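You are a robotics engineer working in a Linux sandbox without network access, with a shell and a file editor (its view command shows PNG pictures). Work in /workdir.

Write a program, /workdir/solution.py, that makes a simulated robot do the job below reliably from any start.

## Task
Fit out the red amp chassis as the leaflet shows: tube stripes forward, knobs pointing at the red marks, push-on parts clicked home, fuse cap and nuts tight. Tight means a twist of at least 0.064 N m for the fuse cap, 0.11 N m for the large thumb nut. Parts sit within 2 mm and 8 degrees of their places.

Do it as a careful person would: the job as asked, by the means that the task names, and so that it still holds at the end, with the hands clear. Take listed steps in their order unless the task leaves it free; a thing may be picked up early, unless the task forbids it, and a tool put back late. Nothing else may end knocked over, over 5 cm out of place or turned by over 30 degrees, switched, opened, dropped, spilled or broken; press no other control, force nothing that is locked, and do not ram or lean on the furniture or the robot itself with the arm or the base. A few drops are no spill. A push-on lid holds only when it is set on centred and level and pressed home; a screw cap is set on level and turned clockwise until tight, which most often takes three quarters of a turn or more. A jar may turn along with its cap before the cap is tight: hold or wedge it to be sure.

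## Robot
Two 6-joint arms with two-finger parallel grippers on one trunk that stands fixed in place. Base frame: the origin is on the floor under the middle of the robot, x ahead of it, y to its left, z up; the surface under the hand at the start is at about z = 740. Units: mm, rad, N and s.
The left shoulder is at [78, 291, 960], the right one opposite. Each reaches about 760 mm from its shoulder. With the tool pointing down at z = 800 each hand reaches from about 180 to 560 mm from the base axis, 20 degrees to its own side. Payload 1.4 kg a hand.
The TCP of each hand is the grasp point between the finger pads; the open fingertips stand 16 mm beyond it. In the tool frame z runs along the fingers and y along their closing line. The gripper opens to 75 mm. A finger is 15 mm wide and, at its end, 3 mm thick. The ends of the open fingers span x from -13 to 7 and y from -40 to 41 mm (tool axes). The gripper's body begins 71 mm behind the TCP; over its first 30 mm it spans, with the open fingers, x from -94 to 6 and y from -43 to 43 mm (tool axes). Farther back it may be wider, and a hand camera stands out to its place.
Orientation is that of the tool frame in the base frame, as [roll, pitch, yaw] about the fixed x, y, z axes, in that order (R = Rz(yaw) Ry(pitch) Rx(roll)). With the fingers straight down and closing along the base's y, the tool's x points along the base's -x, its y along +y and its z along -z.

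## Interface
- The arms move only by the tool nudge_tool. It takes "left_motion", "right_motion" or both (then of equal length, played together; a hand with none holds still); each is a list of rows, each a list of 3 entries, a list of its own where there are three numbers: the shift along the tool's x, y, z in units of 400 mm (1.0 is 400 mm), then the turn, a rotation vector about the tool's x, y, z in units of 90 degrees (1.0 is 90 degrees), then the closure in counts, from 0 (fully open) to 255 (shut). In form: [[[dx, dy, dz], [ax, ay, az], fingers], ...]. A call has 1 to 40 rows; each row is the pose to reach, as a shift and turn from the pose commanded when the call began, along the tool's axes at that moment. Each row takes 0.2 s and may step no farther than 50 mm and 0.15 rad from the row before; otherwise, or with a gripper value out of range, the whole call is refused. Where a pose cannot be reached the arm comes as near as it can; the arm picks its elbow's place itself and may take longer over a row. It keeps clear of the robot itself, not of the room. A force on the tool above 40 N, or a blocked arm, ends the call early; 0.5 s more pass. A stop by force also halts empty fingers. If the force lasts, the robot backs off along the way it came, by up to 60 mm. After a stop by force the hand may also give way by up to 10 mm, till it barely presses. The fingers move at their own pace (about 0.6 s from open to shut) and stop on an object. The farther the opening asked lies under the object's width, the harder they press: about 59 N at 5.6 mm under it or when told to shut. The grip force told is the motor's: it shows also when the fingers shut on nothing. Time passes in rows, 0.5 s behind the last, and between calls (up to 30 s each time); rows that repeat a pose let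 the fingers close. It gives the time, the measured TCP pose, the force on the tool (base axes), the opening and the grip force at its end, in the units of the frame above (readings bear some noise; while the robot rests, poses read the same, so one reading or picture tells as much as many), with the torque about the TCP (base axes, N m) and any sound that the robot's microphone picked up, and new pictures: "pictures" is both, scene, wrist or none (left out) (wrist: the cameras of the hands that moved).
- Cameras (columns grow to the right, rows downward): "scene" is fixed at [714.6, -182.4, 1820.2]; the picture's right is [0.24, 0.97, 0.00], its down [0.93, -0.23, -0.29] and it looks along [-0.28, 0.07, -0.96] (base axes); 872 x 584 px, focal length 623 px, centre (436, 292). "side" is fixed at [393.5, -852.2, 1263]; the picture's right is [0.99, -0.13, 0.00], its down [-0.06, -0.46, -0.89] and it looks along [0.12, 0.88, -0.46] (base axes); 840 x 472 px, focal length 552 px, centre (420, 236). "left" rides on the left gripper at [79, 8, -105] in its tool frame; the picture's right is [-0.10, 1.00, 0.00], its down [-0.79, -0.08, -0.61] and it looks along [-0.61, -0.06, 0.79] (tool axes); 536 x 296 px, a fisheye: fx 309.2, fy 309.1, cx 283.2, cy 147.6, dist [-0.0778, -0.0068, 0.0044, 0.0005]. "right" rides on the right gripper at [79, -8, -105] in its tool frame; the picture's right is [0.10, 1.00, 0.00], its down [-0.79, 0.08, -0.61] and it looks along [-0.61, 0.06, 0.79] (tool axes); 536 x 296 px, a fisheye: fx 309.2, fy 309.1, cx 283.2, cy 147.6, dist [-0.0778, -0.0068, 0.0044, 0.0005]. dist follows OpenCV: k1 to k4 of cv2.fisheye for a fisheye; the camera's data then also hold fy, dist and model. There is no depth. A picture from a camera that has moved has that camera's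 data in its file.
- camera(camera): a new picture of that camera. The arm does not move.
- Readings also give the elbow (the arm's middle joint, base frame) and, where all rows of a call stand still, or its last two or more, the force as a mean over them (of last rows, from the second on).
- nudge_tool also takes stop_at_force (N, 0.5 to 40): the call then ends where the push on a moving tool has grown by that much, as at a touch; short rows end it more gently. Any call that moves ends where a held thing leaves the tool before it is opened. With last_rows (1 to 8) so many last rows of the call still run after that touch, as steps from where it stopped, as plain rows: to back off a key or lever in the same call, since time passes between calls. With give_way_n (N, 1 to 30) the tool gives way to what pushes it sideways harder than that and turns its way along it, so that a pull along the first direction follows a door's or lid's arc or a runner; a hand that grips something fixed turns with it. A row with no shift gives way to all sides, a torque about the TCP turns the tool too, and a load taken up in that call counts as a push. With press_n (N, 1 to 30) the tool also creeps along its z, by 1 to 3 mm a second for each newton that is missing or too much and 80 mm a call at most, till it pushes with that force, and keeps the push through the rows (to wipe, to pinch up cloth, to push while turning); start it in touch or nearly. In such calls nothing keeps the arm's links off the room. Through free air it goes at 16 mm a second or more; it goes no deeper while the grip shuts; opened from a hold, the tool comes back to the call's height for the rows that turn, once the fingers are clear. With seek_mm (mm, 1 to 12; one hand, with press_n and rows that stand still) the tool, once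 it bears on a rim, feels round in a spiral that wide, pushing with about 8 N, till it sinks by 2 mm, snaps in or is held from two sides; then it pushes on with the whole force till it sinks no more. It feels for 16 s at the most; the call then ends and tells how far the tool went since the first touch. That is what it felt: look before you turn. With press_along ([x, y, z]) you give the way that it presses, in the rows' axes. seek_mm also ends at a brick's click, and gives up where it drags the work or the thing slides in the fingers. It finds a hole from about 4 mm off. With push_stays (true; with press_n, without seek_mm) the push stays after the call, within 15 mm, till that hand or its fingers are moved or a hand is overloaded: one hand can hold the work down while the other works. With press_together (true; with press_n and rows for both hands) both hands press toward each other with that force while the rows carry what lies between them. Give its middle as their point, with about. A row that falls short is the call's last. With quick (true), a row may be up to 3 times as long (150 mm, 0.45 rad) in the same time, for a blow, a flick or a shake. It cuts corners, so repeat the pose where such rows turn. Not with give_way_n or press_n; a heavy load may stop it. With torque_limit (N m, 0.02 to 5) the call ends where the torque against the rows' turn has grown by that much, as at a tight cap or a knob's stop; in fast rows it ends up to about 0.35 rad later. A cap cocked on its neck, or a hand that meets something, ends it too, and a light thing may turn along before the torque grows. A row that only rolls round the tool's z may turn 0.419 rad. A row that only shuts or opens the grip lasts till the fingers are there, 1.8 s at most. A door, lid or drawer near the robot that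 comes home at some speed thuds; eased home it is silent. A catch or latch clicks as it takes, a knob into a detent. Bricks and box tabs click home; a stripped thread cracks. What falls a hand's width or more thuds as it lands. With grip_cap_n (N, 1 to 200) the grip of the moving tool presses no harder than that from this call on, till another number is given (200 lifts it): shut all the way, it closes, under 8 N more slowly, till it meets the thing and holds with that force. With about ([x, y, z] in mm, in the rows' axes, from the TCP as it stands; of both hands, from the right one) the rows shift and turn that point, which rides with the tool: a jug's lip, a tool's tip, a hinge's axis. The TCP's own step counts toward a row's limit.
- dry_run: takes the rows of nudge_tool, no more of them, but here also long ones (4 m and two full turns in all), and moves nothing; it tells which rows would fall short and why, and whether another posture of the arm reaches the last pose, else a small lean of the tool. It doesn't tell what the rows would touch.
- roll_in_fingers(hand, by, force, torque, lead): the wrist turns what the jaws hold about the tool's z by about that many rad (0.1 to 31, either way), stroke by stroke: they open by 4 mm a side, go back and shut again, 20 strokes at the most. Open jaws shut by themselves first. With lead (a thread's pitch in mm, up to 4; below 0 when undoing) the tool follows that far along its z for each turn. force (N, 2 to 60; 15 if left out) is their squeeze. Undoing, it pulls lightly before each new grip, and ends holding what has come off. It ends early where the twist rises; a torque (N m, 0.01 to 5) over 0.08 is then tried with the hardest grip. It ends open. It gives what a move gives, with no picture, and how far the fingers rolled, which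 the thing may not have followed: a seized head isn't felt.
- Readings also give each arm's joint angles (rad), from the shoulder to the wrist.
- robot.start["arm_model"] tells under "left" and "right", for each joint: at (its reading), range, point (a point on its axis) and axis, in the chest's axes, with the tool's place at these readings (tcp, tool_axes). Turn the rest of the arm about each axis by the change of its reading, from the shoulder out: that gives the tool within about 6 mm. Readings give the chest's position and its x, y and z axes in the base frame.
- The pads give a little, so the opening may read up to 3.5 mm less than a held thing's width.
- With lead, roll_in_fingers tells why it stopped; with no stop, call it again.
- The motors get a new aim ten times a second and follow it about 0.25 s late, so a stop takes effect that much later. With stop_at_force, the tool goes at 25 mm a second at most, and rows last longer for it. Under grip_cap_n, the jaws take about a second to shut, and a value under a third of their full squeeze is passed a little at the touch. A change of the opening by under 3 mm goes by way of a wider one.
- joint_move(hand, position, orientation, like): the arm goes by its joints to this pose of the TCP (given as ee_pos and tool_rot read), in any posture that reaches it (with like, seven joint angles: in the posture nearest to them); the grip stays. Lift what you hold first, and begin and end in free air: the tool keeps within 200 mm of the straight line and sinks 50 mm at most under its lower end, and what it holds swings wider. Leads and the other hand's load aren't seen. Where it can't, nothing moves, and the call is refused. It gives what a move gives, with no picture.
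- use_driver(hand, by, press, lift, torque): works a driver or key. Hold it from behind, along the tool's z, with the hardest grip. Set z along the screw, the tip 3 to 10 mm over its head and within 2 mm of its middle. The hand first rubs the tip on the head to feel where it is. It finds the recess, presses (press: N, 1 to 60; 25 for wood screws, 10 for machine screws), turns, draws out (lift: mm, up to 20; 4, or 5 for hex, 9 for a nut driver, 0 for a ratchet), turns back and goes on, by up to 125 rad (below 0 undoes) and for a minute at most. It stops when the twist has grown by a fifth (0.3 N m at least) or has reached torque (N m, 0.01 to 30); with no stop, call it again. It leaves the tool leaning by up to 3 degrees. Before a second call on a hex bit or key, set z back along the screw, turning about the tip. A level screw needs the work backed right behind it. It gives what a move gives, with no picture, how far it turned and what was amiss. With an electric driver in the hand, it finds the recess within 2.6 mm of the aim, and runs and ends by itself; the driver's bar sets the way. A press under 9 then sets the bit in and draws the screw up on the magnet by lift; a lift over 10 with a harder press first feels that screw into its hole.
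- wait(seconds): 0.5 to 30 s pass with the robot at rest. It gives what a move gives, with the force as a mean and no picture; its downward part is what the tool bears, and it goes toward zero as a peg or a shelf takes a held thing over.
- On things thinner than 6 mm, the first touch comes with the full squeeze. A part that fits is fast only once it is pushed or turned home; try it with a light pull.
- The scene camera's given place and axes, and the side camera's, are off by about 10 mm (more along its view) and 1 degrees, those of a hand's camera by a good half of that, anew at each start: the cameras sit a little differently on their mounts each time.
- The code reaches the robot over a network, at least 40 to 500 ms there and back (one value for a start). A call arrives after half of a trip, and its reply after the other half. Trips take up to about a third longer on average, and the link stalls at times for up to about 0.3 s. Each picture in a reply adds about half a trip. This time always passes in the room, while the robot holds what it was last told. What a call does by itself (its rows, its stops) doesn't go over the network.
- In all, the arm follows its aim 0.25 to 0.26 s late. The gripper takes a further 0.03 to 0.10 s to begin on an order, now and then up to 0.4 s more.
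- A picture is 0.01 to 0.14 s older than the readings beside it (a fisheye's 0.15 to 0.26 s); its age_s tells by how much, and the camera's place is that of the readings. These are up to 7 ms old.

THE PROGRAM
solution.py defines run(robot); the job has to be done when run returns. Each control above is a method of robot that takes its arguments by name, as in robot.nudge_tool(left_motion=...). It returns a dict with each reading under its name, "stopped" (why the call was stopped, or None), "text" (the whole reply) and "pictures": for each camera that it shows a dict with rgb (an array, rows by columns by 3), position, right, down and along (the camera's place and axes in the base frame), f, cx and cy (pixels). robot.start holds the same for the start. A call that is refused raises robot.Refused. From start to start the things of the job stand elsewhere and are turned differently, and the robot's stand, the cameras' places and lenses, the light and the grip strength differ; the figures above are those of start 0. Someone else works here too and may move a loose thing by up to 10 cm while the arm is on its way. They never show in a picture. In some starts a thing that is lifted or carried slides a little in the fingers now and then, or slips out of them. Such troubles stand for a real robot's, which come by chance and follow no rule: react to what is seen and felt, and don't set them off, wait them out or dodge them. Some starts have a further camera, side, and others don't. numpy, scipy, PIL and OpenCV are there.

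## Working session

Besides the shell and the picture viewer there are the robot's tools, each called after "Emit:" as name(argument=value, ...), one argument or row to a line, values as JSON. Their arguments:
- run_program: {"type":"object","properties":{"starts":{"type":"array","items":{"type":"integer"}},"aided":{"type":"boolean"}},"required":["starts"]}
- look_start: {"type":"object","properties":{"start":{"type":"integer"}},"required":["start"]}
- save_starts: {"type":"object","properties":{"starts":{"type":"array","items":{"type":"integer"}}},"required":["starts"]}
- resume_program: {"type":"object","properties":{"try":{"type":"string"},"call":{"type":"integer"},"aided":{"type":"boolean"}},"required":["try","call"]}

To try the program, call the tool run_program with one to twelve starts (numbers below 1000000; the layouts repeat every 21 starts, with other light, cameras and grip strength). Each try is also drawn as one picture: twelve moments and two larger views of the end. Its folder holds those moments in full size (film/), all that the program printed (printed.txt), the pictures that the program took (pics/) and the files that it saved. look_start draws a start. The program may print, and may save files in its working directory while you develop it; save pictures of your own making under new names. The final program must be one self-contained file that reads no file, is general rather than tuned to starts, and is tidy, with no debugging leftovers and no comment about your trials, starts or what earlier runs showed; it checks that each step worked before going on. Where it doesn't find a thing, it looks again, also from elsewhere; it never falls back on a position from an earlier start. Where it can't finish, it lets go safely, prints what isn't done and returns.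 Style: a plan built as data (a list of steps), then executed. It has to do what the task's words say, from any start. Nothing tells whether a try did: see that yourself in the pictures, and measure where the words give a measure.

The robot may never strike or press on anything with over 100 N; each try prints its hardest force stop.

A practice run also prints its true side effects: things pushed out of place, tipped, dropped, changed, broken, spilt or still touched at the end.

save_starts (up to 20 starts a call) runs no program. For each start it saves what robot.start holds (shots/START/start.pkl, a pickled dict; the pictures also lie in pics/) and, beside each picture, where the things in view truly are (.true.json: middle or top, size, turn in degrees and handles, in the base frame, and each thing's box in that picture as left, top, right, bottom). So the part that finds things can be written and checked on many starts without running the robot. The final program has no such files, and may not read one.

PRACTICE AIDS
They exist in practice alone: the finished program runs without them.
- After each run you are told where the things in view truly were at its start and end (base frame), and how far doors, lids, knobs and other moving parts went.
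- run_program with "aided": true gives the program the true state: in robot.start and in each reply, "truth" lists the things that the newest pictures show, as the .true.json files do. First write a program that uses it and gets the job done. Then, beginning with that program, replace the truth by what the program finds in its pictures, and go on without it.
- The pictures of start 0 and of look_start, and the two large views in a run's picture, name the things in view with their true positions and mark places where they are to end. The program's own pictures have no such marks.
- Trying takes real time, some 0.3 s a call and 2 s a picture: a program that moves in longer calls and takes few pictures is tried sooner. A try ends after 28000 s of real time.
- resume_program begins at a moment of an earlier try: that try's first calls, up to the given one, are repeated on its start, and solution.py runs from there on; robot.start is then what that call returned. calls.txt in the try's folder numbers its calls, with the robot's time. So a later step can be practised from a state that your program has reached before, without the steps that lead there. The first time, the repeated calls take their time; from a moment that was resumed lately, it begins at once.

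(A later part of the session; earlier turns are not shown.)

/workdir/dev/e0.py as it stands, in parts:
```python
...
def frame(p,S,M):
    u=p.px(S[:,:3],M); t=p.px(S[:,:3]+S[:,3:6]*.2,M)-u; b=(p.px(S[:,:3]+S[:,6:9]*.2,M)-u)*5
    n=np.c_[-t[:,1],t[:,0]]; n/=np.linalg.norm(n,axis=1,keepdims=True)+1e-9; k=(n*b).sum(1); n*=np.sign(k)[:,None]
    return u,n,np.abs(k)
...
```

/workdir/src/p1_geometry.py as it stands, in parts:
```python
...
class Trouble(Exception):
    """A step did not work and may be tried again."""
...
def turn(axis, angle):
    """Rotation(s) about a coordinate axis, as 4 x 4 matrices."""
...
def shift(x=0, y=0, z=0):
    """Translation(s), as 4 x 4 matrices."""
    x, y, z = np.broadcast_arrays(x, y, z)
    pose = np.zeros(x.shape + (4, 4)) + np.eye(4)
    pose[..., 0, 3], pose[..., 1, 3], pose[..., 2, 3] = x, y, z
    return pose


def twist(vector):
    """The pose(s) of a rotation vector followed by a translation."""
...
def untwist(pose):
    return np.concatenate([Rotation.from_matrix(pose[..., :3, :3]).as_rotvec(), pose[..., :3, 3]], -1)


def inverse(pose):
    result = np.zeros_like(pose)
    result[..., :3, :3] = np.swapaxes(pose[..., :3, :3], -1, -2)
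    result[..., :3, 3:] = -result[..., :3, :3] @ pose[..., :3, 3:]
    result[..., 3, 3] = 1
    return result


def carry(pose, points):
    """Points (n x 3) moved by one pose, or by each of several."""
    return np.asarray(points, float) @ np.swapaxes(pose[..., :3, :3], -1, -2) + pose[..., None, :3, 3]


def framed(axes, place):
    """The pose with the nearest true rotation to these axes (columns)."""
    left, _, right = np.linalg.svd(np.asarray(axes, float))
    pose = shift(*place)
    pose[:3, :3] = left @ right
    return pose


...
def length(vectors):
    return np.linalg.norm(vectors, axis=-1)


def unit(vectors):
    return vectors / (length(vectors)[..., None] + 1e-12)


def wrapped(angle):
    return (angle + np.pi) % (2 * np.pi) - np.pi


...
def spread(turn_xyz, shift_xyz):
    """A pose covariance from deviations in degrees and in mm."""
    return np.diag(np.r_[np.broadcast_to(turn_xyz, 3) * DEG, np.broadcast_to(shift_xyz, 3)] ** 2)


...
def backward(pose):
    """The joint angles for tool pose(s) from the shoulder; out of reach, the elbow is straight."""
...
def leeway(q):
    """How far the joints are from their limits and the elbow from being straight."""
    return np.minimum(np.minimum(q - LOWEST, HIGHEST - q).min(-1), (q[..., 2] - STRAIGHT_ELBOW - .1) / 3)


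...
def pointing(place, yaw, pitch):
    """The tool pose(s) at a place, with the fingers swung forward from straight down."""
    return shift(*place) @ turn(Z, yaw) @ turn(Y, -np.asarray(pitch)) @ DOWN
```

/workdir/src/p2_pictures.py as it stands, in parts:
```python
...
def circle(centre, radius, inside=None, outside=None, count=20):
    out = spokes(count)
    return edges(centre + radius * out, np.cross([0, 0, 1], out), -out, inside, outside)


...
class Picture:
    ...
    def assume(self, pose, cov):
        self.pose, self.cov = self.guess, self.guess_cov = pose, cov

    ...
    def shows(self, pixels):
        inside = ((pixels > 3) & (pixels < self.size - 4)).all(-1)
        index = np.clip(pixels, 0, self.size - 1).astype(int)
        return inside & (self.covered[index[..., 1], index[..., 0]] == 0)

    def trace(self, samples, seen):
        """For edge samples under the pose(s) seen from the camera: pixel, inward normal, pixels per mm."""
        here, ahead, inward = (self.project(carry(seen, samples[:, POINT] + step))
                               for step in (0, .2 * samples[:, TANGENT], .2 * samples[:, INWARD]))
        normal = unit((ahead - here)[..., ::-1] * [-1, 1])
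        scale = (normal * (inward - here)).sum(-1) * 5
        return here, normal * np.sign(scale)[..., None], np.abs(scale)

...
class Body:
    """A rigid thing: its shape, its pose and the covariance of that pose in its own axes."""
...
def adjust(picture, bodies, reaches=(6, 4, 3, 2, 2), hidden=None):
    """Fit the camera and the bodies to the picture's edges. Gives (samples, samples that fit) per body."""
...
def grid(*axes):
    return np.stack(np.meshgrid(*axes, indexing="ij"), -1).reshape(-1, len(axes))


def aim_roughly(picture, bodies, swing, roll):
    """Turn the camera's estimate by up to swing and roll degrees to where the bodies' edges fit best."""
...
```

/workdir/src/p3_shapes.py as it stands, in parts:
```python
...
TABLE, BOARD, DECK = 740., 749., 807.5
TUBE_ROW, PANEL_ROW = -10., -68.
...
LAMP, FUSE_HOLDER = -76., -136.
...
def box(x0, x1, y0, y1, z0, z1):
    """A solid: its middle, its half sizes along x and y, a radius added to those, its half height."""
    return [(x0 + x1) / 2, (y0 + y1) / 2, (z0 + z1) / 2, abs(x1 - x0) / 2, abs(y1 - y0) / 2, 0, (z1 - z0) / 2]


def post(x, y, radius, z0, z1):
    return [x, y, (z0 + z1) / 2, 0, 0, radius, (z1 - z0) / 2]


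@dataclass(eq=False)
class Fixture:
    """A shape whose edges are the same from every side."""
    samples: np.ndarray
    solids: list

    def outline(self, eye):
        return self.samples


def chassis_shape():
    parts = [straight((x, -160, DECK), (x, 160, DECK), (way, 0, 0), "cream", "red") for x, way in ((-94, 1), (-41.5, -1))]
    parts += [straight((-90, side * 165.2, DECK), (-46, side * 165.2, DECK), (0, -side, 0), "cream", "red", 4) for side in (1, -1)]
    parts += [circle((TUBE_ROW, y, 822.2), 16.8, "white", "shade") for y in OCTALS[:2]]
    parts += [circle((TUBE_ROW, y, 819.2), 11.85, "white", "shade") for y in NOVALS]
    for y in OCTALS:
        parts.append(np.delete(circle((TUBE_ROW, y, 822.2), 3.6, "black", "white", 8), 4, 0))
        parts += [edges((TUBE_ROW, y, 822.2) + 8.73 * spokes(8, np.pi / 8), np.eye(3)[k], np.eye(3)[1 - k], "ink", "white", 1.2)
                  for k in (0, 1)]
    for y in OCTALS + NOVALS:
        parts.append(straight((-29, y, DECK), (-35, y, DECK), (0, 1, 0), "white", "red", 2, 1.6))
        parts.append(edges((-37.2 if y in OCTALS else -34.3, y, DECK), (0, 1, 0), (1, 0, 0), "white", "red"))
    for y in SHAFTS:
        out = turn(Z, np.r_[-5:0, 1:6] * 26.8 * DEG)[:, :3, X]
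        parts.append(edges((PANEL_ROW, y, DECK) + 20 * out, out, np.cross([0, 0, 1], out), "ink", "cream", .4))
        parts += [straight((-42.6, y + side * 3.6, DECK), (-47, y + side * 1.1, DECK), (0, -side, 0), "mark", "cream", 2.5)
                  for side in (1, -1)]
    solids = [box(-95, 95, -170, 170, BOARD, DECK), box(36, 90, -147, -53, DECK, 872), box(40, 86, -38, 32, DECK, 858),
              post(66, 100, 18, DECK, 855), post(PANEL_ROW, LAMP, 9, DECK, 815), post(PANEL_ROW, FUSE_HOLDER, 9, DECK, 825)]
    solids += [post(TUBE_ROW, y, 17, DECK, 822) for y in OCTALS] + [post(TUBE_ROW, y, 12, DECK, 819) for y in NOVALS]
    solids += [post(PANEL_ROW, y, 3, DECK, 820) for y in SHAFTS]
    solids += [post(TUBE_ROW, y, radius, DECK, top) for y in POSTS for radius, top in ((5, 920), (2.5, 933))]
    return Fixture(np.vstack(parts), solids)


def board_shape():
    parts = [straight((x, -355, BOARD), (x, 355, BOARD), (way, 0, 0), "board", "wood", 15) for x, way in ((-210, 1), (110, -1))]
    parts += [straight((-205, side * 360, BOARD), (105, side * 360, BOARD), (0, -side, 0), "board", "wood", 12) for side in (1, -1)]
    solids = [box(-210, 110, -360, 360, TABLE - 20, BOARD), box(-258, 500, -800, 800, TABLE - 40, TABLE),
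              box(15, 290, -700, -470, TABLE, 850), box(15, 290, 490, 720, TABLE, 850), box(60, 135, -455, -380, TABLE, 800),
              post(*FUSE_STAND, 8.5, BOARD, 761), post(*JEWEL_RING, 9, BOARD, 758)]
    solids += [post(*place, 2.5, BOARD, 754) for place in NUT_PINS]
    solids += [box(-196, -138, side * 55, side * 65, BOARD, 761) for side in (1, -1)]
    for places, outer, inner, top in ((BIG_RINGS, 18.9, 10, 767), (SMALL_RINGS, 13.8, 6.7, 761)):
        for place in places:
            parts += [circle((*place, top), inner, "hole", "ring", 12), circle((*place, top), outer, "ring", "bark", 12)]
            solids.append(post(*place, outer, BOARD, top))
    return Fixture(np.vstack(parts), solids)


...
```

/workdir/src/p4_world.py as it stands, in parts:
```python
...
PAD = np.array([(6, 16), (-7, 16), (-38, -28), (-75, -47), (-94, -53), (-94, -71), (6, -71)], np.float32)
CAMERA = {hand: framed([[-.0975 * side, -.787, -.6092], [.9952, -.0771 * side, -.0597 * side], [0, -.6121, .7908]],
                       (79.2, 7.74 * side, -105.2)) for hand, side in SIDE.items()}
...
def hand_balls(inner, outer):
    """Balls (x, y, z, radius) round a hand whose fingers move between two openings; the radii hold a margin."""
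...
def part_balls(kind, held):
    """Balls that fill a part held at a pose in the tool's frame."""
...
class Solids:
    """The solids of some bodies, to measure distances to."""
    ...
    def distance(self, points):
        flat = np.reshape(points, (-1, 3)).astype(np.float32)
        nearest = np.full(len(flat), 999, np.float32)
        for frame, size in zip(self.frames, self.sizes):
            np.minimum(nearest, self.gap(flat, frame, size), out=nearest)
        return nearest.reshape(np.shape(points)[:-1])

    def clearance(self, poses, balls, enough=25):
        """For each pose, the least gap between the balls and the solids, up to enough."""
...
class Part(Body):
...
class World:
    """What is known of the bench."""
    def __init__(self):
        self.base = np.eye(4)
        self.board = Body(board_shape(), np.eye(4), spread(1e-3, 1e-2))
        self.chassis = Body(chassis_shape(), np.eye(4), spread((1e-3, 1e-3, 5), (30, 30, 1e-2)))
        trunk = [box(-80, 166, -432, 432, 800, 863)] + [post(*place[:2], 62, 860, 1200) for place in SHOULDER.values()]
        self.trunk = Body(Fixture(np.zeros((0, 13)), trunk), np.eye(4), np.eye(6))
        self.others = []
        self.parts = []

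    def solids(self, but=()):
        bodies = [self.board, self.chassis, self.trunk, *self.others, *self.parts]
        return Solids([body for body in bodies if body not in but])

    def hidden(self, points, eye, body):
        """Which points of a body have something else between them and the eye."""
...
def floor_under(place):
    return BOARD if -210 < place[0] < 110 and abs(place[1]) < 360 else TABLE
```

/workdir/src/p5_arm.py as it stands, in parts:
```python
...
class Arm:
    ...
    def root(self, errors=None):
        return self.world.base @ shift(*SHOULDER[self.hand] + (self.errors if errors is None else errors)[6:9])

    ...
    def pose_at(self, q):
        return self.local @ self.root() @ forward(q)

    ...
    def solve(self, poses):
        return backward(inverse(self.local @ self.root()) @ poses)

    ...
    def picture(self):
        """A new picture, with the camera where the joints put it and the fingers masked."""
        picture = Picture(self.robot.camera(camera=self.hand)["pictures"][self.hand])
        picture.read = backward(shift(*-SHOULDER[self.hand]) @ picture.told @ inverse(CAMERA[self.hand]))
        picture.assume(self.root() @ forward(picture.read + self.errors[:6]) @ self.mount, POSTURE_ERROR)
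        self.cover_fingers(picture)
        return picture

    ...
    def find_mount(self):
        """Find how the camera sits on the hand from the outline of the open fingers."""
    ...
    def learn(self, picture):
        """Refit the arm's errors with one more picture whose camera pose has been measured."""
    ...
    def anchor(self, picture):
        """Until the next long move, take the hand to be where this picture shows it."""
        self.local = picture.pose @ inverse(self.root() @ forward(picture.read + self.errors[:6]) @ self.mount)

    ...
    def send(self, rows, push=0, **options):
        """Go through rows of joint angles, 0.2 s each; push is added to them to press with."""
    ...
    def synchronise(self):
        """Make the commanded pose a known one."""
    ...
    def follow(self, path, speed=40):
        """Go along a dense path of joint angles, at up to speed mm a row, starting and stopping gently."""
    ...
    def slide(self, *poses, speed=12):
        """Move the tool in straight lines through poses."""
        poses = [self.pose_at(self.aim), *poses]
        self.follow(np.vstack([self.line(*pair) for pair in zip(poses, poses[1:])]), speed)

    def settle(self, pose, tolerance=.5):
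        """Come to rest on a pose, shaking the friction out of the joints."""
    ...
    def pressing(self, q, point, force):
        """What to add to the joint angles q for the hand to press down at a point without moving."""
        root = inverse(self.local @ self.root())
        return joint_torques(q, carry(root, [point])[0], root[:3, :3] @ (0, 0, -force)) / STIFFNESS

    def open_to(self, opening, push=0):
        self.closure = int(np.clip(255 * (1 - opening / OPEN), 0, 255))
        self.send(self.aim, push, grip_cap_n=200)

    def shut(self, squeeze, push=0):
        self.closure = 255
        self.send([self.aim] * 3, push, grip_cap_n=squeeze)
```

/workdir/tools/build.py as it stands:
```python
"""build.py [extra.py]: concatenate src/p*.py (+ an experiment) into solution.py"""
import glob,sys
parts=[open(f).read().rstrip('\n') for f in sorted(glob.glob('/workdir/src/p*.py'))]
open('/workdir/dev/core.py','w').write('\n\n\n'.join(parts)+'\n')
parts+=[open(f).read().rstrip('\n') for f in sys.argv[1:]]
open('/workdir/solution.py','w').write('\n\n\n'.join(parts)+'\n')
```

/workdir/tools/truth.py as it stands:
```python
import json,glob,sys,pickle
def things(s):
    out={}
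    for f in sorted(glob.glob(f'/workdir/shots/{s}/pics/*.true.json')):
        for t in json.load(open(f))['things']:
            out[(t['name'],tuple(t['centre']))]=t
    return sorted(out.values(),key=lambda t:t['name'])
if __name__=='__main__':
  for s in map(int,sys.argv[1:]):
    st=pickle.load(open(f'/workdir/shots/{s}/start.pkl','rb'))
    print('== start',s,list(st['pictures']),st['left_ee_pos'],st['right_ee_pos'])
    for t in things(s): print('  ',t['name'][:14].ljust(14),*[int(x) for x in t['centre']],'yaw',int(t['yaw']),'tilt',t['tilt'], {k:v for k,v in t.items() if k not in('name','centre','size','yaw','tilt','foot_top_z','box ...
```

```bash
cd /workdir; python3 - <<'E'
import re
p='src/p3_shapes.py'; s=open(p).read()
s=s.replace("""    solids = [box(-210, 110, -360, 360, TABLE - 20, BOARD), box(-258, 500, -800, 800, TABLE - 40, TABLE),
              box(15, 290,""","""    solids = [box(15, 290,""")
open(p,'w').write(s)
p='src/p4_world.py'; s=open(p).read()
s=s.replace("""        self.others = []
""","""        floor = [box(-210, 110, -360, 360, TABLE - 20, BOARD), box(-258, 500, -800, 800, TABLE - 40, TABLE)]
        self.floor = Body(Fixture(np.zeros((0, 13)), floor), np.eye(4), np.eye(6))
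        self.others = []
""").replace("bodies = [self.board,","bodies = [self.floor, self.board,")
open(p,'w').write(s)
E
cat > src/p6_planning.py <<'E'
# ---------------------------------------------------------------- grasps, regrasps and paths

SPINS = np.arange(24) * 15 * DEG
NEVER = 1e3
REGRASP_COST = 6
FINGER_ROOM = 11


def on_pad(points):
    """How far inside a finger's face points of the tool's frame lie."""
    return np.array([cv2.pointPolygonTest(PAD, (float(x), float(z)), True) for x, _, z in points])


class Grasps:
    """The ways to hold a kind of part: poses[spin, hold] is the tool in the part's frame."""

    def __init__(self, kind):
        holds, costs, widths, pitches = [], [], [], []
        for band, width, spins in kind.grips:
            levels = np.arange(0, kind.height + .1, 1.)
            in_band = (levels >= band[0]) & (levels <= band[1])
            wider = (np.interp(levels, kind.levels, kind.radii) > width / 2 + .4) & ~in_band
            heights = {max(band[1] - 12, np.mean(band)), min(band[0] + 12, np.mean(band))}
            for pitch, height, depth, aside in grid(np.arange(-130, 131, 10) * DEG, sorted(heights), kind.depths, kind.asides):
                hold = pointing((aside, 0, height), 0, pitch) @ shift(1.5 + max(8 - depth, 0) / 4, 0, -depth)
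                axis = carry(inverse(hold), np.outer(levels, (0, 0, 1)) + (aside, 0, 0))
                inside = on_pad(axis)
                touch = (inside[in_band] > 1.5).sum()
                wanted = min(band[1] - band[0], 22)
                if touch < min(6, wanted) or (inside[wider] > -2.5).any() or axis[:, Z].min() < kind.radius - 64:
                    continue
                cost = 2 * max(1 - touch / wanted, 0) + (max(depth - 4, 0) / 8) ** 2 + abs(aside) / 50
                holds.append(hold), widths.append(width), pitches.append(pitch)
                costs.append([cost if spins is None or round(spin / DEG) in spins else NEVER for spin in SPINS])
        self.poses = turn(Z, SPINS)[:, None] @ np.array(holds)
        self.cost, self.widths, self.pitches = np.transpose(costs), np.array(widths), np.array(pitches)


@dataclass(eq=False)
class Move:
    """A pick and what follows it: the goal, or a rest at which to take a new grip."""
    cost: float
    grasp: np.ndarray
    width: float
    target: np.ndarray
    final: bool


class Planner:
    def __init__(self, world):
        self.world = world
        self.grasps = {}

    def grasps_of(self, kind):
        if kind not in self.grasps:
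            self.grasps[kind] = Grasps(kind)
        return self.grasps[kind]

    def pose_costs(self, arm, poses, width, but, lift=25):
        """How awkward each tool pose is, for the joints and for the room round the hand."""
        room = np.minimum(arm.leeway(arm.solve(poses)), arm.leeway(arm.solve(shift(z=lift) @ poses)))
        costs = np.where((room > .015) & (poses[:, Z, Z] < -.25), 3 * np.maximum(1 - room / .2, 0) ** 2, NEVER)
        balls = hand_balls(width, width + FINGER_ROOM)
        for solids, wanted in ((Solids([self.world.floor]), 2.5), (self.world.solids([self.world.floor, *but]), 7)):
            left = np.flatnonzero(costs < NEVER)
            if len(left):
                gap = solids.clearance(poses[left], balls, wanted)
                costs[left] += np.where(gap > 0, 5 * (1 - gap / wanted) ** 2, NEVER)
        return costs

    def rest_costs(self, arm, part, rest, lift=25, spins=slice(None)):
        """The cost of every grasp of a part at a pose."""
        grasps = self.grasps_of(part.shape)
        costs = np.full(grasps.cost.shape, NEVER)
        for width in set(grasps.widths):
            chosen = np.zeros(costs.shape, bool)
            chosen[spins] = grasps.widths == width
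            costs[chosen] = self.pose_costs(arm, rest @ grasps.poses[chosen], width, [part], lift)
        return costs

    def free_spot(self, arm, part):
        """An open, level place within easy reach."""
        places = grid(np.arange(-190, 120, 15), arm.side * np.arange(100, 600, 15), [BOARD + 6])
        edge = np.abs(Solids.gap(places, inverse(shift(-50, 0, BOARD)), (160, 360, 0, 50)))
        solids = self.world.solids([self.world.floor, part])
        room = np.minimum(solids.distance(places), solids.distance(places + (0, 0, 60)))
        reach = length(places[:, :2] - arm.root()[:2, 3])
        need = part.shape.height / 2 + 20
        merit = np.minimum(room, 100) - np.abs(reach - 350) / 5 - 3 * np.maximum(need - edge, 0)
        place = places[merit.argmax()]
        return np.r_[place[:2], floor_under(place)]

    def rests(self, arm, part):
        """The poses in which a part may be put down, each with its cost."""
        kind, spot = part.shape, self.free_spot(arm, part)
        rests = [(shift(*spot), 0)]
        if kind.lying:
            lie = turn(Y, kind.lying * DEG) @ shift(z=-kind.height / 2)
            sink = (carry(lie, np.c_[kind.radii, 0 * kind.radii, kind.levels]))[:, Z].min()
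            rests += [(shift(*spot - (0, 0, sink)) @ turn(Z, angle) @ lie, 1) for angle in SPINS[::2]]
        return rests

    def plan(self, arm, part, goal, lift, held=None):
        """The cheapest next move on the way to the goal; with held, the part is already in the hand."""
        kind, grasps = part.shape, self.grasps_of(part.shape)
        rolled = (np.arange(24)[:, None] + np.arange(24)) % 24
        at_goal = self.rest_costs(arm, part, goal, lift) + 1.5 * (grasps.pitches / (45 * DEG)) ** 2
        goal_spins = at_goal[rolled[:1] if kind.keyed else rolled]
        here = self.rest_costs(arm, part, part.pose) + grasps.cost if held is None else 0
        ways, targets = [goal_spins], [goal @ turn(Z, SPINS[:len(goal_spins)])]
        if held is not None or (here + goal_spins.min(0)).min() > here.min() + goal_spins.min() + REGRASP_COST - 1:
            rests = self.rests(arm, part) if kind is not GUARD else []
            tables = [self.rest_costs(arm, part, rest, spins=slice(None, None, 12 if extra else 1))[rolled] + extra
                      for rest, extra in rests]
            for _ in range(3):
                onward = np.concatenate(ways).min(0) + grasps.cost
                ways = [goal_spins] + [table + REGRASP_COST + (table + onward).min((1, 2), keepdims=True) for table in tables]
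            targets += [rest @ turn(Z, SPINS) for rest, _ in rests]
        ways, targets = np.concatenate(ways), np.concatenate(targets)
        if held is not None:
            apart = untwist((held @ grasps.poses).reshape(-1, 4, 4))
            nearest = np.argmin(length(apart[:, :3]) * 60 + length(apart[:, 3:]))
            here = np.where(np.arange(grasps.cost.size) == nearest, 0, NEVER).reshape(grasps.cost.shape)
        way, spin, hold = np.unravel_index((ways + here).argmin(), ways.shape)
        return Move(ways[way, spin, hold] + here[spin, hold], grasps.poses[spin, hold], grasps.widths[hold], targets[way],
                    way < len(goal_spins))

    def balls(self, arm):
        balls = hand_balls(arm.opening, arm.opening)
        return np.vstack([balls, part_balls(arm.part.shape, arm.held)]) if arm.part else balls

    def margin(self, arm, path, wanted):
        """By how much a path keeps the wanted clearance; near its ends it may have less."""
        poses = arm.pose_at(path)
        gaps = self.world.solids([arm.part]).clearance(poses, self.balls(arm), wanted + 1)
        way = np.r_[0, np.cumsum(length(np.diff(poses[:, :3, 3], axis=0)))]
        needed = np.minimum(wanted, np.minimum(gaps[0] + way / 8, gaps[-1] + (way[-1] - way) / 8) - 1)
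        return (gaps - needed).min()

    def route(self, arm, goal):
        """A clear path of joint angles from where the arm is."""
        def raised(q, height):
            pose = arm.pose_at(q)
            lifts = shift(z=np.linspace(0, max(height - pose[Z, 3], 0), 4)[1:])
            lowest = np.minimum(np.maximum(LOWEST + .08, [-9, -9, STRAIGHT_ELBOW + .3, -9, -9, -9]), q)
            return list(np.clip(arm.solve(lifts @ pose), lowest, np.maximum(HIGHEST - .08, q)))

        def dense(corners):
            return np.vstack([np.linspace(a, b, int(np.abs((b - a) * (45, 45, 35, 25, 20, 12)).sum()) + 2)
                              for a, b in zip(corners, corners[1:])])

        options = [[arm.aim, goal]]
        options += [[arm.aim, *raised(arm.aim, height), *raised(goal, height)[::-1], goal]
                    for height in (830, 880, 930, 980, 1030, 1080)]
        options += [[arm.aim, *raised(arm.aim, height), np.array([arm.aim[0], .1, 1.5, 1.2, 0, arm.aim[5]]),
                     np.array([goal[0], .1, 1.5, 1.2, 0, goal[5]]), *raised(goal, height)[::-1], goal] for height in (0, 900, 1000)]
        best = -np.inf, None
        for corners in options:
            path = dense(corners)
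            best = max(best, (self.margin(arm, path, 20), path), key=lambda entry: entry[0])
            if best[0] >= 0:
                break
        if best[0] < -12:
            raise Trouble("no clear way for the arm")
        return best[1]

    def standoff(self, arm, pose, opening, distance=40, but=()):
        """The best pose from which to come to a grasp in a straight line, or to which to leave it."""
        ways = unit(np.array([(0, 0, up) - (1 - up) * pose[:3, Z] for up in (.5, 1, 0)] + [-pose[:3, Z] * (1, 1, .3)]))
        solids, balls = self.world.solids(but), hand_balls(opening, opening)

        def merit(way):
            poses = shift(*(np.linspace(.25, 1, 5)[:, None] * way * distance).T) @ pose
            gaps = solids.clearance(poses, balls, 6)
            return gaps.min() + gaps.mean() / 4 + 100 * min(arm.leeway(arm.solve(poses)).min() - .03, 0)

        return shift(*max(ways, key=merit) * distance) @ pose
E
python3 - <<'E'
p='/workdir/src/p3_shapes.py'; s=open(p).read()
i=s.index("@dataclass(eq=False)\nclass Kind")
s=s[:i]+'''@dataclass(eq=False)
class Kind:
    """A kind of part."""
    name: str
    profile: list             # from the bottom: z, radius, material from there up
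    grips: list               # between which heights it may be held, its width there, at which spins (None: any)
    keyed: bool = False       # whether its turn about its axis matters
    lying: float = 0          # the tilt at which it lies, if it may be laid down
    depths: tuple = (0, 9)    # how far beyond the TCP it may be held
    asides: tuple = (0,)      # how far from its axis it may be held
    squeeze: float = 45

    def __post_init__(self):
        self.levels, self.radii = np.array([entry[:2] for entry in self.profile], float).T
        self.height, self.radius = self.levels[-1], self.radii.max()
        self.solids = [post(0, 0, max(r0, r1), z0, z1)
                       for (z0, r0, _), (z1, r1, _) in zip(self.profile, self.profile[1:]) if z1 > z0 + .5]


LOW = (3, 8, 12)
PREAMP = Kind("preamp tube", [(0, 0, "pins"), (0, 5.5, "pins"), (9, 5.5, "glass"), (9, 10.5, "glass"), (46, 10.5, "chrome"),
                              (52, 7, "chrome"), (56, 0, None)], [((12, 46), 21, None)], True, 90, (2, 9))
POWER = Kind("power tube", [(0, 0, "pins"), (0, 9, "pins"), (15, 9, "black"), (15, 16, "black"), (34, 16, "black"),
                            (34, 14.5, "glass"), (72, 14.5, "chrome"), (80, 11.5, "chrome"), (85, 0, None)],
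             [((36, 72), 29, None)], True, 92, (-4, 5))
RECTIFIER = Kind("rectifier", [(0, 0, "pins"), (0, 9, "pins"), (15, 9, "brown"), (15, 16, "brown"), (35, 16, "glass"),
                               (70, 18.5, "glass"), (90, 12, "chrome"), (100, 10, "chrome"), (105, 0, None)],
                 [((55, 75), 37, None)], True, 87, (-8, 3))
SHIELD = Kind("shield", [(0, 0, "black"), (0, 13.5, "silver"), (66, 13.5, "silver"), (66, 0, None)],
              [((24, 66), 27, None)], False, 90, (-2, 7))
KNOB = Kind("knob", [(0, 0, "black"), (0, 10.5, "black"), (10.5, 10.5, "black"), (10.5, 5, "black"), (20, 5, "black"), (20, 0, None)],
            [((3, 10.5), 21, (345, 0, 15, 165, 180, 195)), ((11, 20), 30, (90, 270))], True, 100, (7, 10, 13))
FUSE = Kind("fuse", [(0, 0, "chrome"), (0, 3.1, "chrome"), (32, 3.1, "chrome"), (32, 0, None)],
            [((20, 32), 6.2, None)], False, 90, (8, 11, 14))
JEWEL = Kind("jewel", [(0, 0, "chrome"), (0, 4, "chrome"), (7, 4, "chrome"), (7, 8.5, "chrome"), (15, 8.5, "green"), (19, 0, None)],
             [((7, 15), 17, None)], False, 90, (7, 10, 12))
CAP = Kind("fuse cap", [(0, 0, "black"), (0, 9.5, "black"), (23, 9.5, "black"), (23, 0, None)],
           [((6, 23), 19, None)], False, 90, (4, 9))
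NUT = Kind("thumb nut", [(0, 0, "brass"), (0, 5, "brass"), (3, 5, "brass"), (3, 10, "brass"), (11, 10, "brass"), (11, 0, None)],
           [((3, 11), 20, None)], False, 0, (8, 10, 12))
GUARD = Kind("guard", [(0, 0, "silver"), (0, 24, "silver"), (11, 24, "silver"), (11, 0, None)],
             [((0, 11), 48, (90, 270))], True, 0, (8, 11), (-85, -40, 0, 40, 85), 60)
GUARD.solids = [box(-24, 24, -114, 114, 0, 11)]
KNOB.solids.append(box(-14, 16, -5.5, 5.5, 10.5, 20))
'''
open(p,'w').write(s)
E
cat > dev/xa.py <<'E'
# ---- aided experiment helpers
import os, pickle, time
np.set_printoptions(suppress=True, precision=1, linewidth=200)
NAMES={'small pre':PREAMP,'black power':POWER,'brown rect':RECTIFIER,'tube shield':SHIELD,'pointer':KNOB,'ceramic':FUSE,'green pilot':JEWEL,'fuse cap':CAP,'large thumb':NUT,'tube guard':GUARD}
def kind_of(name): return next((v for k,v in NAMES.items() if name.startswith(k)),None)
def startno(): return int(re.search(r'start(\d+)',os.getcwd()).group(1))
class Logged:
    """robot wrapper that keeps every picture with the readings and the truth"""
    def __init__(s,robot): s.r=robot; s.start=robot.start; s.Refused=robot.Refused; s.log=[]; s.last=robot.start; s.tag=''; s.truth=robot.start.get('truth'); s.calls=[]
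    def __getattr__(s,name):
        def call(**k):
            r=getattr(s.r,name)(**k)
            if name=='camera':
                s.truth=r.get('truth'); s.log.append(dict(cam=k['camera'],tag=s.tag,pic=r['pictures'][k['camera']],read={a:b for a,b in s.last.items() if a not in('pictures','text','truth')},truth=s.truth))
            elif name!='dry_run': s.last=r
            return r
        return call
def look_from(arm,target,dist,yaw,pitch):
    M=pointing((0,0,0),yaw*DEG,pitch*DEG); C=M@arm.mount
    return shift(*(np.array(target)-C[:3,3]-C[:3,Z]*dist+C[:3,Y]*dist*.15))@M
class Lab:
    def __init__(s,robot):
        s.robot=Logged(robot); s.world=w=World(); s.planner=Planner(w); T=robot.start['truth']
        s.c=np.r_[[t for t in T if t['name']=='tube guard'][0]['centre'][:2],0]+(167,0,0)
        w.base=w.trunk.pose=shift(*-s.c); w.chassis.pose=shift(*(np.r_[T[0]['centre'][:2],0]-s.c)); w.chassis.cov=spread((1e-3,1e-3,.3),(.5,.5,1e-2))
        for t in T:
            if kind_of(t['name']): w.parts.append(Part(kind_of(t['name']),s.tpose(t),spread(1,1)))
        w.others.append(Body(Fixture(None,[box(230,400,-300,300,740,1050)]),np.eye(4),None))
        s.arms={h:Arm(s.robot,h,w) for h in SIDE}
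    def tpose(s,t):
        k=kind_of(t['name']); return shift(*(np.array(t['centre'])-s.c))@turn(Z,(t['yaw']+90)*DEG)@turn(Y,t['tilt']*DEG*(t['tilt']>4))@shift(z=-k.height/2)
    def true(s,part):
        c=[t for t in s.robot.truth if kind_of(t['name']) is part.shape]
        return min(c,key=lambda t:length(s.tpose(t)[:3,3]-part.pose[:3,3])) if c else None
    def save(s): pickle.dump(s.robot.log,open('log.pkl','wb'))
    def go(s,arm,pose):
        arm.local=np.eye(4); arm.bias=np.zeros(6); q=arm.solve(pose) if pose.shape==(4,4) else pose
        if arm.leeway(q)<0: raise Trouble('unreachable')
        arm.follow(s.planner.route(arm,q))
    def park(s,arm): s.go(arm,np.array([arm.side*1.3,-.1,1.8,1.3,0,0]))
    def snap(s,arm,tag,rough=False,anchor=False):
        s.robot.tag=tag; p=arm.picture(); w=s.world
        if arm.part: arm.part.pose=p.pose@inverse(arm.mount)@arm.held
        if rough: p.assume(p.pose,spread(3.5,15)); aim_roughly(p,[w.chassis,w.board],9,6)
        n=adjust(p,[w.chassis,w.board],(8,6,4,3,2,2) if rough else (5,4,3,2,2),w.hidden); good=sum(g for _,g in n)
        if good>(100 if rough else 40):
            arm.learn(p)
            if anchor: arm.anchor(p)
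        s.robot.log[-1].update(M=p.pose,mount=arm.mount,n=n,c=s.c,held=arm.held,kind=arm.part and arm.part.shape.name,opening=arm.opening)
        return p,good
    def calib(s,arm):
        k=arm.side; arm.open_to(75)
        for i,(t,d,y,pi) in enumerate([((-50,90),320,0,10),((-50,60),290,-70,15),((-50,60),270,-30,30),((-40,200),300,40,10)]):
            try: s.go(arm,look_from(arm,(t[0],t[1]*k,807),d,y*k,pi))
            except Trouble as e: print('cal',e); continue
            if not arm.sightings: s.robot.tag='mount'; arm.find_mount()
            s.snap(arm,'cal',len(arm.sightings)<3)
    def begin(s,*hands):
        for a in s.arms.values(): a.synchronise()
        for a in s.arms.values(): s.park(a)
        for h in hands:
            s.calib(s.arms[h])
            if h!=hands[-1]: s.park(s.arms[h])
    def info(s,arm,tag):
        r=arm.reading; P=(arm.pose()@arm.held) if arm.part else arm.pose()
        print(tag,'t%d'%r['time_s'],P[:3,3],'F',np.array(r[arm.hand+'_ft_force']),'o',arm.opening,*arm.sounds); arm.sounds.clear(); return P
    def show(s,arm,part,tag,anchor=True):
        p,good=s.snap(arm,tag,anchor=anchor); t=s.true(part)
        print(' ',len(s.robot.log)-1,tag,'fit%d'%good,'est',(arm.pose()@arm.held)[:3,3] if arm.part else '','true',t and (s.tpose(t)[:3,3],int(wrapped((t['yaw']+90)*DEG)/DEG),t['tilt']),*arm.sounds); arm.sounds.clear(); return t
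    def pick(s,arm,part,move):
        M=part.pose@move.grasp; arm.open_to(move.width+FINGER_ROOM+2); pre=s.planner.standoff(arm,M,arm.opening)
        s.go(arm,pre); s.snap(arm,'pre '+part.shape.name,anchor=True); arm.slide(M); arm.settle(M,.7); G=arm.pose(); arm.shut(part.shape.squeeze)
        held=inverse(G)@part.pose; held[1,3]=0 if part.shape is not GUARD else (inverse(move.grasp))[1,3]; arm.part,arm.held=part,held
        print('picked',part.shape.name,'pitch%d'%(np.arccos(-M[2,2])/DEG),'o',arm.opening,'f',arm.reading[arm.hand+'_finger_force'],'off',(inverse(M)@G)[:3,3]); arm.slide(shift(z=30)@M)
    def release(s,arm,width):
        part=arm.part; part.pose=arm.pose()@arm.held; M=arm.pose(); arm.part=arm.held=None
        arm.open_to(width+FINGER_ROOM); arm.slide(s.planner.standoff(arm,M,arm.opening))
    def bring(s,arm,part,goal,lift):
        for _ in range(4):
            m=s.planner.plan(arm,part,goal,lift); print('plan %.1f'%m.cost,m.final)
            if m.cost>=NEVER: raise Trouble('no plan')
            s.pick(arm,part,m); M=m.target@inverse(arm.held)
            if m.final: s.go(arm,shift(z=lift)@M); s.width=m.width; return m.target
            s.go(arm,shift(z=25)@M); arm.settle(shift(z=6)@M); arm.slide(shift(z=-3)@M,speed=3); s.release(arm,m.width)
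            t=s.show(arm,part,'put'); part.pose=s.tpose(t)
    def nearest(s,kind,arm): return min((p for p in s.world.parts if p.shape is kind and not p.fitted and p.pose[2,2]>.99),key=lambda p:length(p.pose[:2,3]-arm.root()[:2,3]))
E
cat > dev/x9.py <<'E'
def spiral(radius,n=30,turns=3.75):
    t=np.linspace(0,1,n); return shift(radius*t*np.cos(t*turns*2*np.pi),radius*t*np.sin(t*turns*2*np.pi),0)
def trial(L,arm,part,goal,top,scan=True,forces=(4,8,12,16,22,30)):
    """top: height of the part's origin above the goal when it bears on the rim"""
    goal=L.bring(arm,part,goal,top+14); H=goal@inverse(arm.held); up=lambda z,x=0,y=0: shift(x,y,z)@H
    arm.settle(up(top+14)); L.show(arm,part,'hover'); arm.settle(up(top+4)); L.show(arm,part,'near')
    if scan:
        for x,y in [(0,0),(1.2,0),(-1.2,0),(0,1.2),(0,-1.2),(2.4,0),(-2.4,0),(0,2.4),(0,-2.4)]:
            arm.settle(up(top+3,x,y),.8); a=(inverse(goal)@arm.pose()@arm.held)[:3,3]; arm.slide(up(top-10,x,y),speed=3); b=(inverse(goal)@arm.pose()@arm.held)[:3,3]
            print('  probe',(x,y),a,'->',b,*arm.sounds); arm.sounds.clear(); arm.slide(up(top+4,x,y))
        L.show(arm,part,'after scan')
        for x,y in[(3,0),(0,3),(-2.5,-2)]:
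            arm.settle(up(top+3,x,y),.8); arm.slide(up(top-5,x,y),speed=3); a=(inverse(goal)@arm.pose()@arm.held)[:3,3]
            arm.send(arm.solve(np.concatenate([spiral(8),[np.eye(4)]])@up(top-5,x,y))); print('  spiral',(x,y),a,'->',(inverse(goal)@arm.pose()@arm.held)[:3,3],*arm.sounds); arm.sounds.clear(); arm.slide(up(top+6,x,y))
        L.show(arm,part,'after spirals')
    arm.settle(up(top+3)); arm.slide(up(top-5),speed=3); arm.send(arm.solve(np.concatenate([spiral(6),[np.eye(4)]])@up(top-5))); arm.slide(up(min(-2,top-5)),speed=3); L.info(arm,' in')
    for F in forces:
        arm.send([arm.aim]*2,arm.pressing(arm.aim,goal[:3,3],F)); snap=bool(arm.sounds); L.info(arm,' F%d'%F)
        if snap: break
    M=arm.pose(); arm.send([arm.solve(M)]*2); L.show(arm,part,'pressed',False); return goal
def done(L,arm,part):
    L.release(arm,L.width); part.fitted=True; t=L.show(arm,part,'released')
    if t: part.pose=L.tpose(t)
def run(robot):
    L=Lab(robot); n=startno()//21; at=lambda x,y,z: L.world.chassis.pose@shift(x,y,z)
    hand,jobs={1:('left',[(PREAMP,at(-10,138,810),9),(SHIELD,at(-10,138,808.5),52)]),2:('left',[(KNOB,at(-68,110,810),10),(KNOB,at(-68,50,810),10)]),
       3:('right',[(POWER,at(-10,-46,806.5),15.5),(JEWEL,at(-68,-76,808),7)]),4:('right',[(FUSE,at(-68,-136,802),23),(CAP,at(-68,-136,816),18)]),
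       5:('right',[(GUARD,at(-10,-52.5,910),13),(NUT,at(-10,-153,921),12)])}[n]
    arm=L.arms[hand]
    try:
        L.begin(hand)
        for kind,goal,top in jobs:
            part=L.nearest(kind,arm); trial(L,arm,part,goal,top,forces=(4,) if kind in(FUSE,CAP,NUT,GUARD) else (4,8,12,16,22,30)); done(L,arm,part)
    except Trouble as e: print('TROUBLE',e)
    finally: L.save()
E
cat > dev/mock.py <<'E'
"""kinematics-only stand-in, to catch Python errors: python3 mock.py START"""
import sys,os,pickle,runpy,copy; sys.path.insert(0,'/workdir/dev'); sys.path.insert(0,'/workdir/tools')
from core import *
from truth import things
class Robot:
    class Refused(Exception): pass
    def __init__(s,n):
        s.start=pickle.load(open(f'/workdir/shots/{n%21}/start.pkl','rb')); s.start['truth']=things(n%21); s.r={k:v for k,v in s.start.items() if k!='pictures'}; s.r['stopped']=None
        s.M={h:framed(Rotation.from_euler('xyz',s.r[h+'_tool_rot']).as_matrix(),s.r[h+'_ee_pos']) for h in SIDE}; s.n=0
    def nudge_tool(s,**k):
        for h in SIDE:
            rows=k.get(h+'_motion')
            if not rows: continue
            assert 1<=len(rows)<=40; P=np.eye(4)
            for d,a,g in rows:
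                E=twist(np.r_[np.array(a)*np.pi/2,np.array(d)*400]); F=untwist(inverse(P)@E); P=E
                assert length(F[3:])<=50 and length(F[:3])<=.15 and 0<=g<=255,'row'
            s.M[h]=s.M[h]@E; s.r[h+'_ee_pos']=s.M[h][:3,3].tolist(); s.r[h+'_tool_rot']=Rotation.from_matrix(s.M[h][:3,:3]).as_euler('xyz').tolist(); s.r[h+'_opening']=75*(1-g/255); s.r['time_s']+=.7+.2*len(rows)
            if leeway(backward(shift(*-SHOULDER[h])@s.M[h]))<-.02: print('MOCK unreachable',h,s.M[h][:3,3].round())
        return dict(s.r)
    def wait(s,**k): return dict(s.r)
    joint_move=roll_in_fingers=wait
    def camera(s,camera):
        p=dict(s.start['pictures'][camera])
        if camera in SIDE:
            C=s.M[camera]@CAMERA[camera]; p.update(position=C[:3,3],right=C[:3,0],down=C[:3,1],along=C[:3,2])
            if s.r[camera+'_opening']<70 or s.n%5: p['rgb']=p['rgb']*0+100
            s.n+=1
        return dict(pictures={camera:p},truth=s.start['truth'],text='',stopped=None)
n=int(sys.argv[1]); os.makedirs(f'/tmp/m_start{n}',exist_ok=True); os.chdir(f'/tmp/m_start{n}')
runpy.run_path('/workdir/solution.py')['run'](Robot(n))
E
python3 tools/build.py dev/xa.py dev/x9.py; cd dev; export OPENBLAS_NUM_THREADS=1; for s in 27 48 69 90 111; do echo == $s; ( time python3 mock.py $s ) 2>&1 | grep -v "probe\|spiral\|^ F\|^user\|^sys\|^$" | cut -c1-150 | tail -22; done
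```

```text
== 27
TROUBLE the left fingers are not clear in the picture
real	0m5.058s
== 48
TROUBLE the left fingers are not clear in the picture
real	0m3.215s
== 69
TROUBLE the right fingers are not clear in the picture
real	0m3.088s
== 90
TROUBLE the right fingers are not clear in the picture
real	0m2.687s
== 111
TROUBLE the right fingers are not clear in the picture
real	0m2.695s
```

```bash
cd /workdir/dev; export OPENBLAS_NUM_THREADS=1; cat > dv.py <<'E'
import os; os.environ['OPENBLAS_NUM_THREADS']='1'
import sys,pickle,time,glob; sys.path.insert(0,'/workdir/tools')
from core import *
from truth import things
np.set_printoptions(suppress=True,precision=2,linewidth=200)
def draw(p,bodies,s=3,hidden=None,crop=None,flip=True,label='',gain=1.):
    im=cv2.resize(np.clip(p.rgb[:,:,::-1]*gain,0,255).astype(np.uint8),None,fx=s,fy=s,interpolation=cv2.INTER_CUBIC)
    for b in bodies:
        seen=inverse(p.pose)@b.pose; S=b.shape.outline(inverse(seen)[:3,3]); u,n,k=p.trace(S,seen); ok=p.shows(u)&(k>.1)
        if hidden: ok&=~hidden(carry(b.pose,S[:,:3]),p.pose[:3,3],b)
        for x in (u[ok]+.5)*s-.5: cv2.circle(im,(int(x[0]*16),int(x[1]*16)),14,(0,255,0),-1,cv2.LINE_AA,4)
    if crop is not None:
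        x,y,w,h=[int(v*s) for v in crop]; im=cv2.copyMakeBorder(im,h+500,h+500,w+500,w+500,0); x=int(np.clip(x,-490,im.shape[1]-2*w-510)); y=int(np.clip(y,-490,im.shape[0]-2*h-510)); im=im[y+500+h//2:y+500+h//2+h,x+500+w//2:x+500+w//2+w]
    if flip and p.fisheye is not None: im=im[::-1,::-1]
    im=np.ascontiguousarray(im); cv2.putText(im,str(label),(3,12),0,.45,(0,255,255),1); return im
def sheet(ims,cols,out='a'):
    h=max(i.shape[0] for i in ims); w=max(i.shape[1] for i in ims); M=np.zeros((-(-len(ims)//cols)*h,cols*w,3),np.uint8)
    for k,i in enumerate(ims): M[k//cols*h:k//cols*h+i.shape[0],k%cols*w:k%cols*w+i.shape[1]]=i
    cv2.imwrite(f'/workdir/v/{out}.png',M)
E
cat > t1.py <<'E'
from dv import *
import core
real=core.adjust
def spy(*a,**k): r=real(*a,**k); print(r,end=' '); return r
core.adjust=spy
for s in range(0,12):
    st=pickle.load(open(f'../shots/{s}/start.pkl','rb'))
    class R:
        start=st
        def camera(camera): return st
    for h in SIDE:
        a=Arm(R,h,World())
        try: a.find_mount(); print(s,h,untwist(inverse(CAMERA[h])@a.mount)/[DEG,DEG,DEG,1,1,1],np.sqrt(np.diag(a.mount_cov))[3:])
        except Trouble as e: print(s,e)
E
python3 t1.py
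```

```text
[(74, 58.13124720491361)] 0 left [ 0.28 -0.19 -0.55  0.76 -2.63 15.16] [0.85 0.52 0.46]
[(74, 62.26715951627722)] 0 right [ 0.13 -0.2   0.08 -7.96  0.66  5.21] [0.92 0.53 0.52]
[(74, 66.3594001205581)] 1 left [ 0.    0.06  0.1   0.07 -0.19 -5.27] [0.91 0.64 0.48]
[(74, 61.89091498537064)] 1 right [ 0.18  0.47  0.76  2.31 -0.08 13.41] [0.82 0.48 0.44]
[(74, 65.40901836061923)] 2 left [-0.17 -0.21 -0.3   0.73 -5.71 -5.9 ] [0.92 0.68 0.49]
[(74, 50.98746263110911)] 2 right [ 0.15  0.21  0.44  0.03  5.53 12.37] [0.86 0.54 0.5 ]
[(74, 45.97614146535321)] 3 left [-0.05 -0.02  0.23 -0.1  -2.65  5.39] [0.91 0.59 0.54]
[(74, 61.631022000987784)] 3 right [-0.1   0.14  0.52 -0.13 -1.78  6.49] [0.82 0.51 0.45]
[(74, 62.27788218430064)] 4 left [ 0.44 -0.   -0.24 -6.31 -6.08 -2.86] [0.9  0.61 0.48]
[(74, 63.471848453056786)] 4 right [0.23 0.21 0.28 6.76 1.   8.39] [0.89 0.51 0.46]
[(74, 66.21462711183797)] 5 left [-0.37 -0.08  0.31 -7.28  1.01 -0.96] [0.88 0.57 0.46]
[(74, 62.69056095920129)] 5 right [ 0.11  0.36  0.25  0.51 -0.29 -0.62] [0.9  0.57 0.48]
[(74, 64.55455185757909)] 6 left [-0.16 -0.12 -0.16  3.42  4.63 -9.19] [0.93 0.63 0.49]
[(74, 62.90881017208399)] 6 right [ 0.5   0.3   0.39  0.16 -2.47 -7.45] [0.91 0.61 0.54]
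[(74, 60.90390566964322)] 7 left [-0.06 -0.25 -0.25 -1.97 -1.15 -7.  ] [0.91 0.63 0.51]
[(74, 65.1894291537258)] 7 right [ 0.21 -0.09 -0.45 -1.84 -1.54 -6.88] [0.91 0.62 0.49]
[(74, 67.03300891642978)] 8 left [ 0.53  0.04  0.08  4.67 -7.05  3.09] [0.88 0.57 0.47]
[(74, 72.43733879732851)] 8 right [ -0.15   0.02  -0.02   2.2   -2.93 -12.73] [0.91 0.61 0.5 ]
[(74, 58.73624862204691)] 9 left [ 0.27  0.05 -0.08  3.72 -6.15  0.55] [0.86 0.57 0.51]
[(74, 66.36824393797022)] 9 right [-0.09  0.26 -0.1   1.37  3.16 -4.1 ] [0.92 0.57 0.48]
[(74, 58.25781678368052)] 10 left [-0.12  0.    0.35 -1.27  4.74 -3.69] [0.98 0.59 0.56]
[(74, 69.22665009195435)] 10 right [ 0.08  0.21  0.94 -1.44  4.56  0.56] [0.86 0.53 0.45]
[(74, 67.33796635778151)] 11 left [-0.12 -0.17 -0.08  1.67 -0.93 -9.6 ] [0.92 0.6  0.51]
[(74, 72.54030411215356)] 11 right [-0.31  0.01 -0.11 -2.46  6.06  2.99] [0.85 0.53 0.46]
```

```bash
cd /workdir; sed -i "s/if not arm.sightings: s.robot.tag='mount'/if i==0: s.robot.tag='mount'/" dev/xa.py; python3 tools/build.py dev/xa.py dev/x9.py; cd dev; export OPENBLAS_NUM_THREADS=1; for s in 27 48 69 90 111; do echo == $s; ( time python3 mock.py $s ) 2>&1 | grep -v "probe\|spiral\|^ F\|^user\|^sys\|^$\|pressed\|near\|after" | cut -c1-150 | tail -22; done
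```

```text
== 27
plan 0.1 True
picked preamp tube pitch0 o 0.0 f 0.0 off [-0.  0.  0.]
  6 hover fit0 est [-10. 138. 833.] true (array([ 25., 273., 749.]), 99, 0)
 in t143 [-10. 138. 808.] F [0.  0.9 0.5] o 0.0
  11 released fit0 est  true (array([ 25., 273., 749.]), 99, 0)
plan 0.0 True
picked shield pitch0 o 0.0 f 0.0 off [-0. -0. -0.]
  13 hover fit0 est [-10.  138.  874.5] true (array([ 80., 268., 749.]), 63, 0)
 in t275 [-10.  138.  806.5] F [0.  0.9 0.5] o 0.0
  18 released fit0 est  true (array([ 80., 268., 749.]), 63, 0)
real	0m21.819s
== 48
plan 6.6 False
picked knob pitch0 o 0.0 f 0.0 off [-0. -0. -0.]
  6 put fit0 est  true (array([-143.,  405.,  740.]), 121, 0)
plan 4.4 True
picked knob pitch10 o 0.0 f 0.0 off [ 0. -0. -0.]
  8 hover fit0 est [-68. 110. 834.] true (array([-110.,  223.,  749.]), -20, 0)
 in t163 [-68. 110. 808.] F [0.  0.9 0.5] o 0.0
  13 released fit0 est  true (array([-110.,  223.,  749.]), -20, 0)
plan 0.5 True
picked knob pitch10 o 0.0 f 0.0 off [ 0. -0. -0.]
  15 hover fit0 est [-68.  50. 834.] true (array([-110.,  223.,  749.]), -20, 0)
 in t292 [-68.  50. 808.] F [0.  0.9 0.5] o 0.0
  20 released fit0 est  true (array([-110.,  223.,  749.]), -20, 0)
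real	0m23.346s
== 69
plan 0.1 True
picked power tube pitch10 o 0.0 f 0.0 off [-0.  0.  0.]
  6 hover fit0 est [-10. -46. 836.] true (array([  84. , -227. ,  749.5]), 65, 0)
 in t139 [-10.  -46.  804.5] F [-0.5  0.1  0. ] o 0.0
  11 released fit0 est  true (array([  84. , -227. ,  749.5]), 65, 0)
plan 1000.6 True
TROUBLE no plan
real	0m16.516s
== 90
plan 6.8 True
picked fuse pitch0 o 0.0 f 0.0 off [ 0.  0. -0.]
  6 hover fit0 est [ -68. -136.  839.] true (array([ -25., -235.,  749.]), 0, 0)
 in t138 [ -68. -136.  800.] F [-0.5  0.1  0. ] o 0.0
  11 released fit0 est  true (array([ -25., -235.,  749.]), 0, 0)
plan 5.6 True
picked fuse cap pitch10 o 0.0 f 0.0 off [ 0. -0.  0.]
  13 hover fit0 est [ -68. -136.  848.] true (array([ -69. , -208. ,  748.5]), -27, 0)
 in t263 [ -68. -136.  814.] F [-0.5  0.1  0. ] o 0.0
  18 released fit0 est  true (array([ -69. , -208. ,  748.5]), -27, 0)
real	0m18.358s
== 111
plan 0.4 True
picked guard pitch10 o 0.0 f 0.0 off [-0.  0. -0.]
  6 hover fit0 est [-10.  -52.5 937. ] true (array([-167. ,    0. ,  760.5]), 0, 0)
 in t139 [-10.  -52.5 908. ] F [-0.5  0.1  0. ] o 0.0
  11 released fit0 est  true (array([-167. ,    0. ,  760.5]), 0, 0)
plan 1.8 True
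picked thumb nut pitch0 o 0.0 f 0.0 off [-0.  0. -0.]
  13 hover fit0 est [ -10. -153.  947.] true (array([-195. , -189. ,  748.5]), 127, 0)
 in t257 [ -10. -153.  919.] F [-0.5  0.1  0. ] o 0.0
  18 released fit0 est  true (array([-195. , -189. ,  748.5]), 127, 0)
real	0m17.738s
```

```bash
cd /workdir; python3 - <<'E'
p='src/p3_shapes.py'; s=open(p).read()
s=s.replace("post(PANEL_ROW, LAMP, 9, DECK, 815), post(PANEL_ROW, FUSE_HOLDER, 9, DECK, 825)]","post(PANEL_ROW, LAMP, 8, DECK, 812),\n              post(PANEL_ROW, FUSE_HOLDER, 9, DECK, 817), post(PANEL_ROW, FUSE_HOLDER, 6, DECK, 824)]")
open(p,'w').write(s)
p='dev/x9.py'; s=open(p).read()
s=s.replace("goal=L.bring(arm,part,goal,top+14)","lift=72 if part.shape is SHIELD else top+14; goal=L.bring(arm,part,goal,lift)").replace("arm.settle(up(top+14)); L.show(arm,part,'hover'); arm.settle(up(top+4))","arm.settle(up(lift)); L.show(arm,part,'hover'); arm.settle(up(lift-10)); arm.slide(up(top+4),speed=4)").replace("808.5),52)","808.5),11)")
open(p,'w').write(s)
E
python3 tools/build.py dev/xa.py dev/x9.py; cd dev; export OPENBLAS_NUM_THREADS=1; for s in 27 69; do python3 mock.py $s 2>&1 | grep  "plan\|TROU\|Err"; done
```

```text
plan 0.1 True
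plan 0.0 True
plan 0.1 True
plan 3.4 True
```

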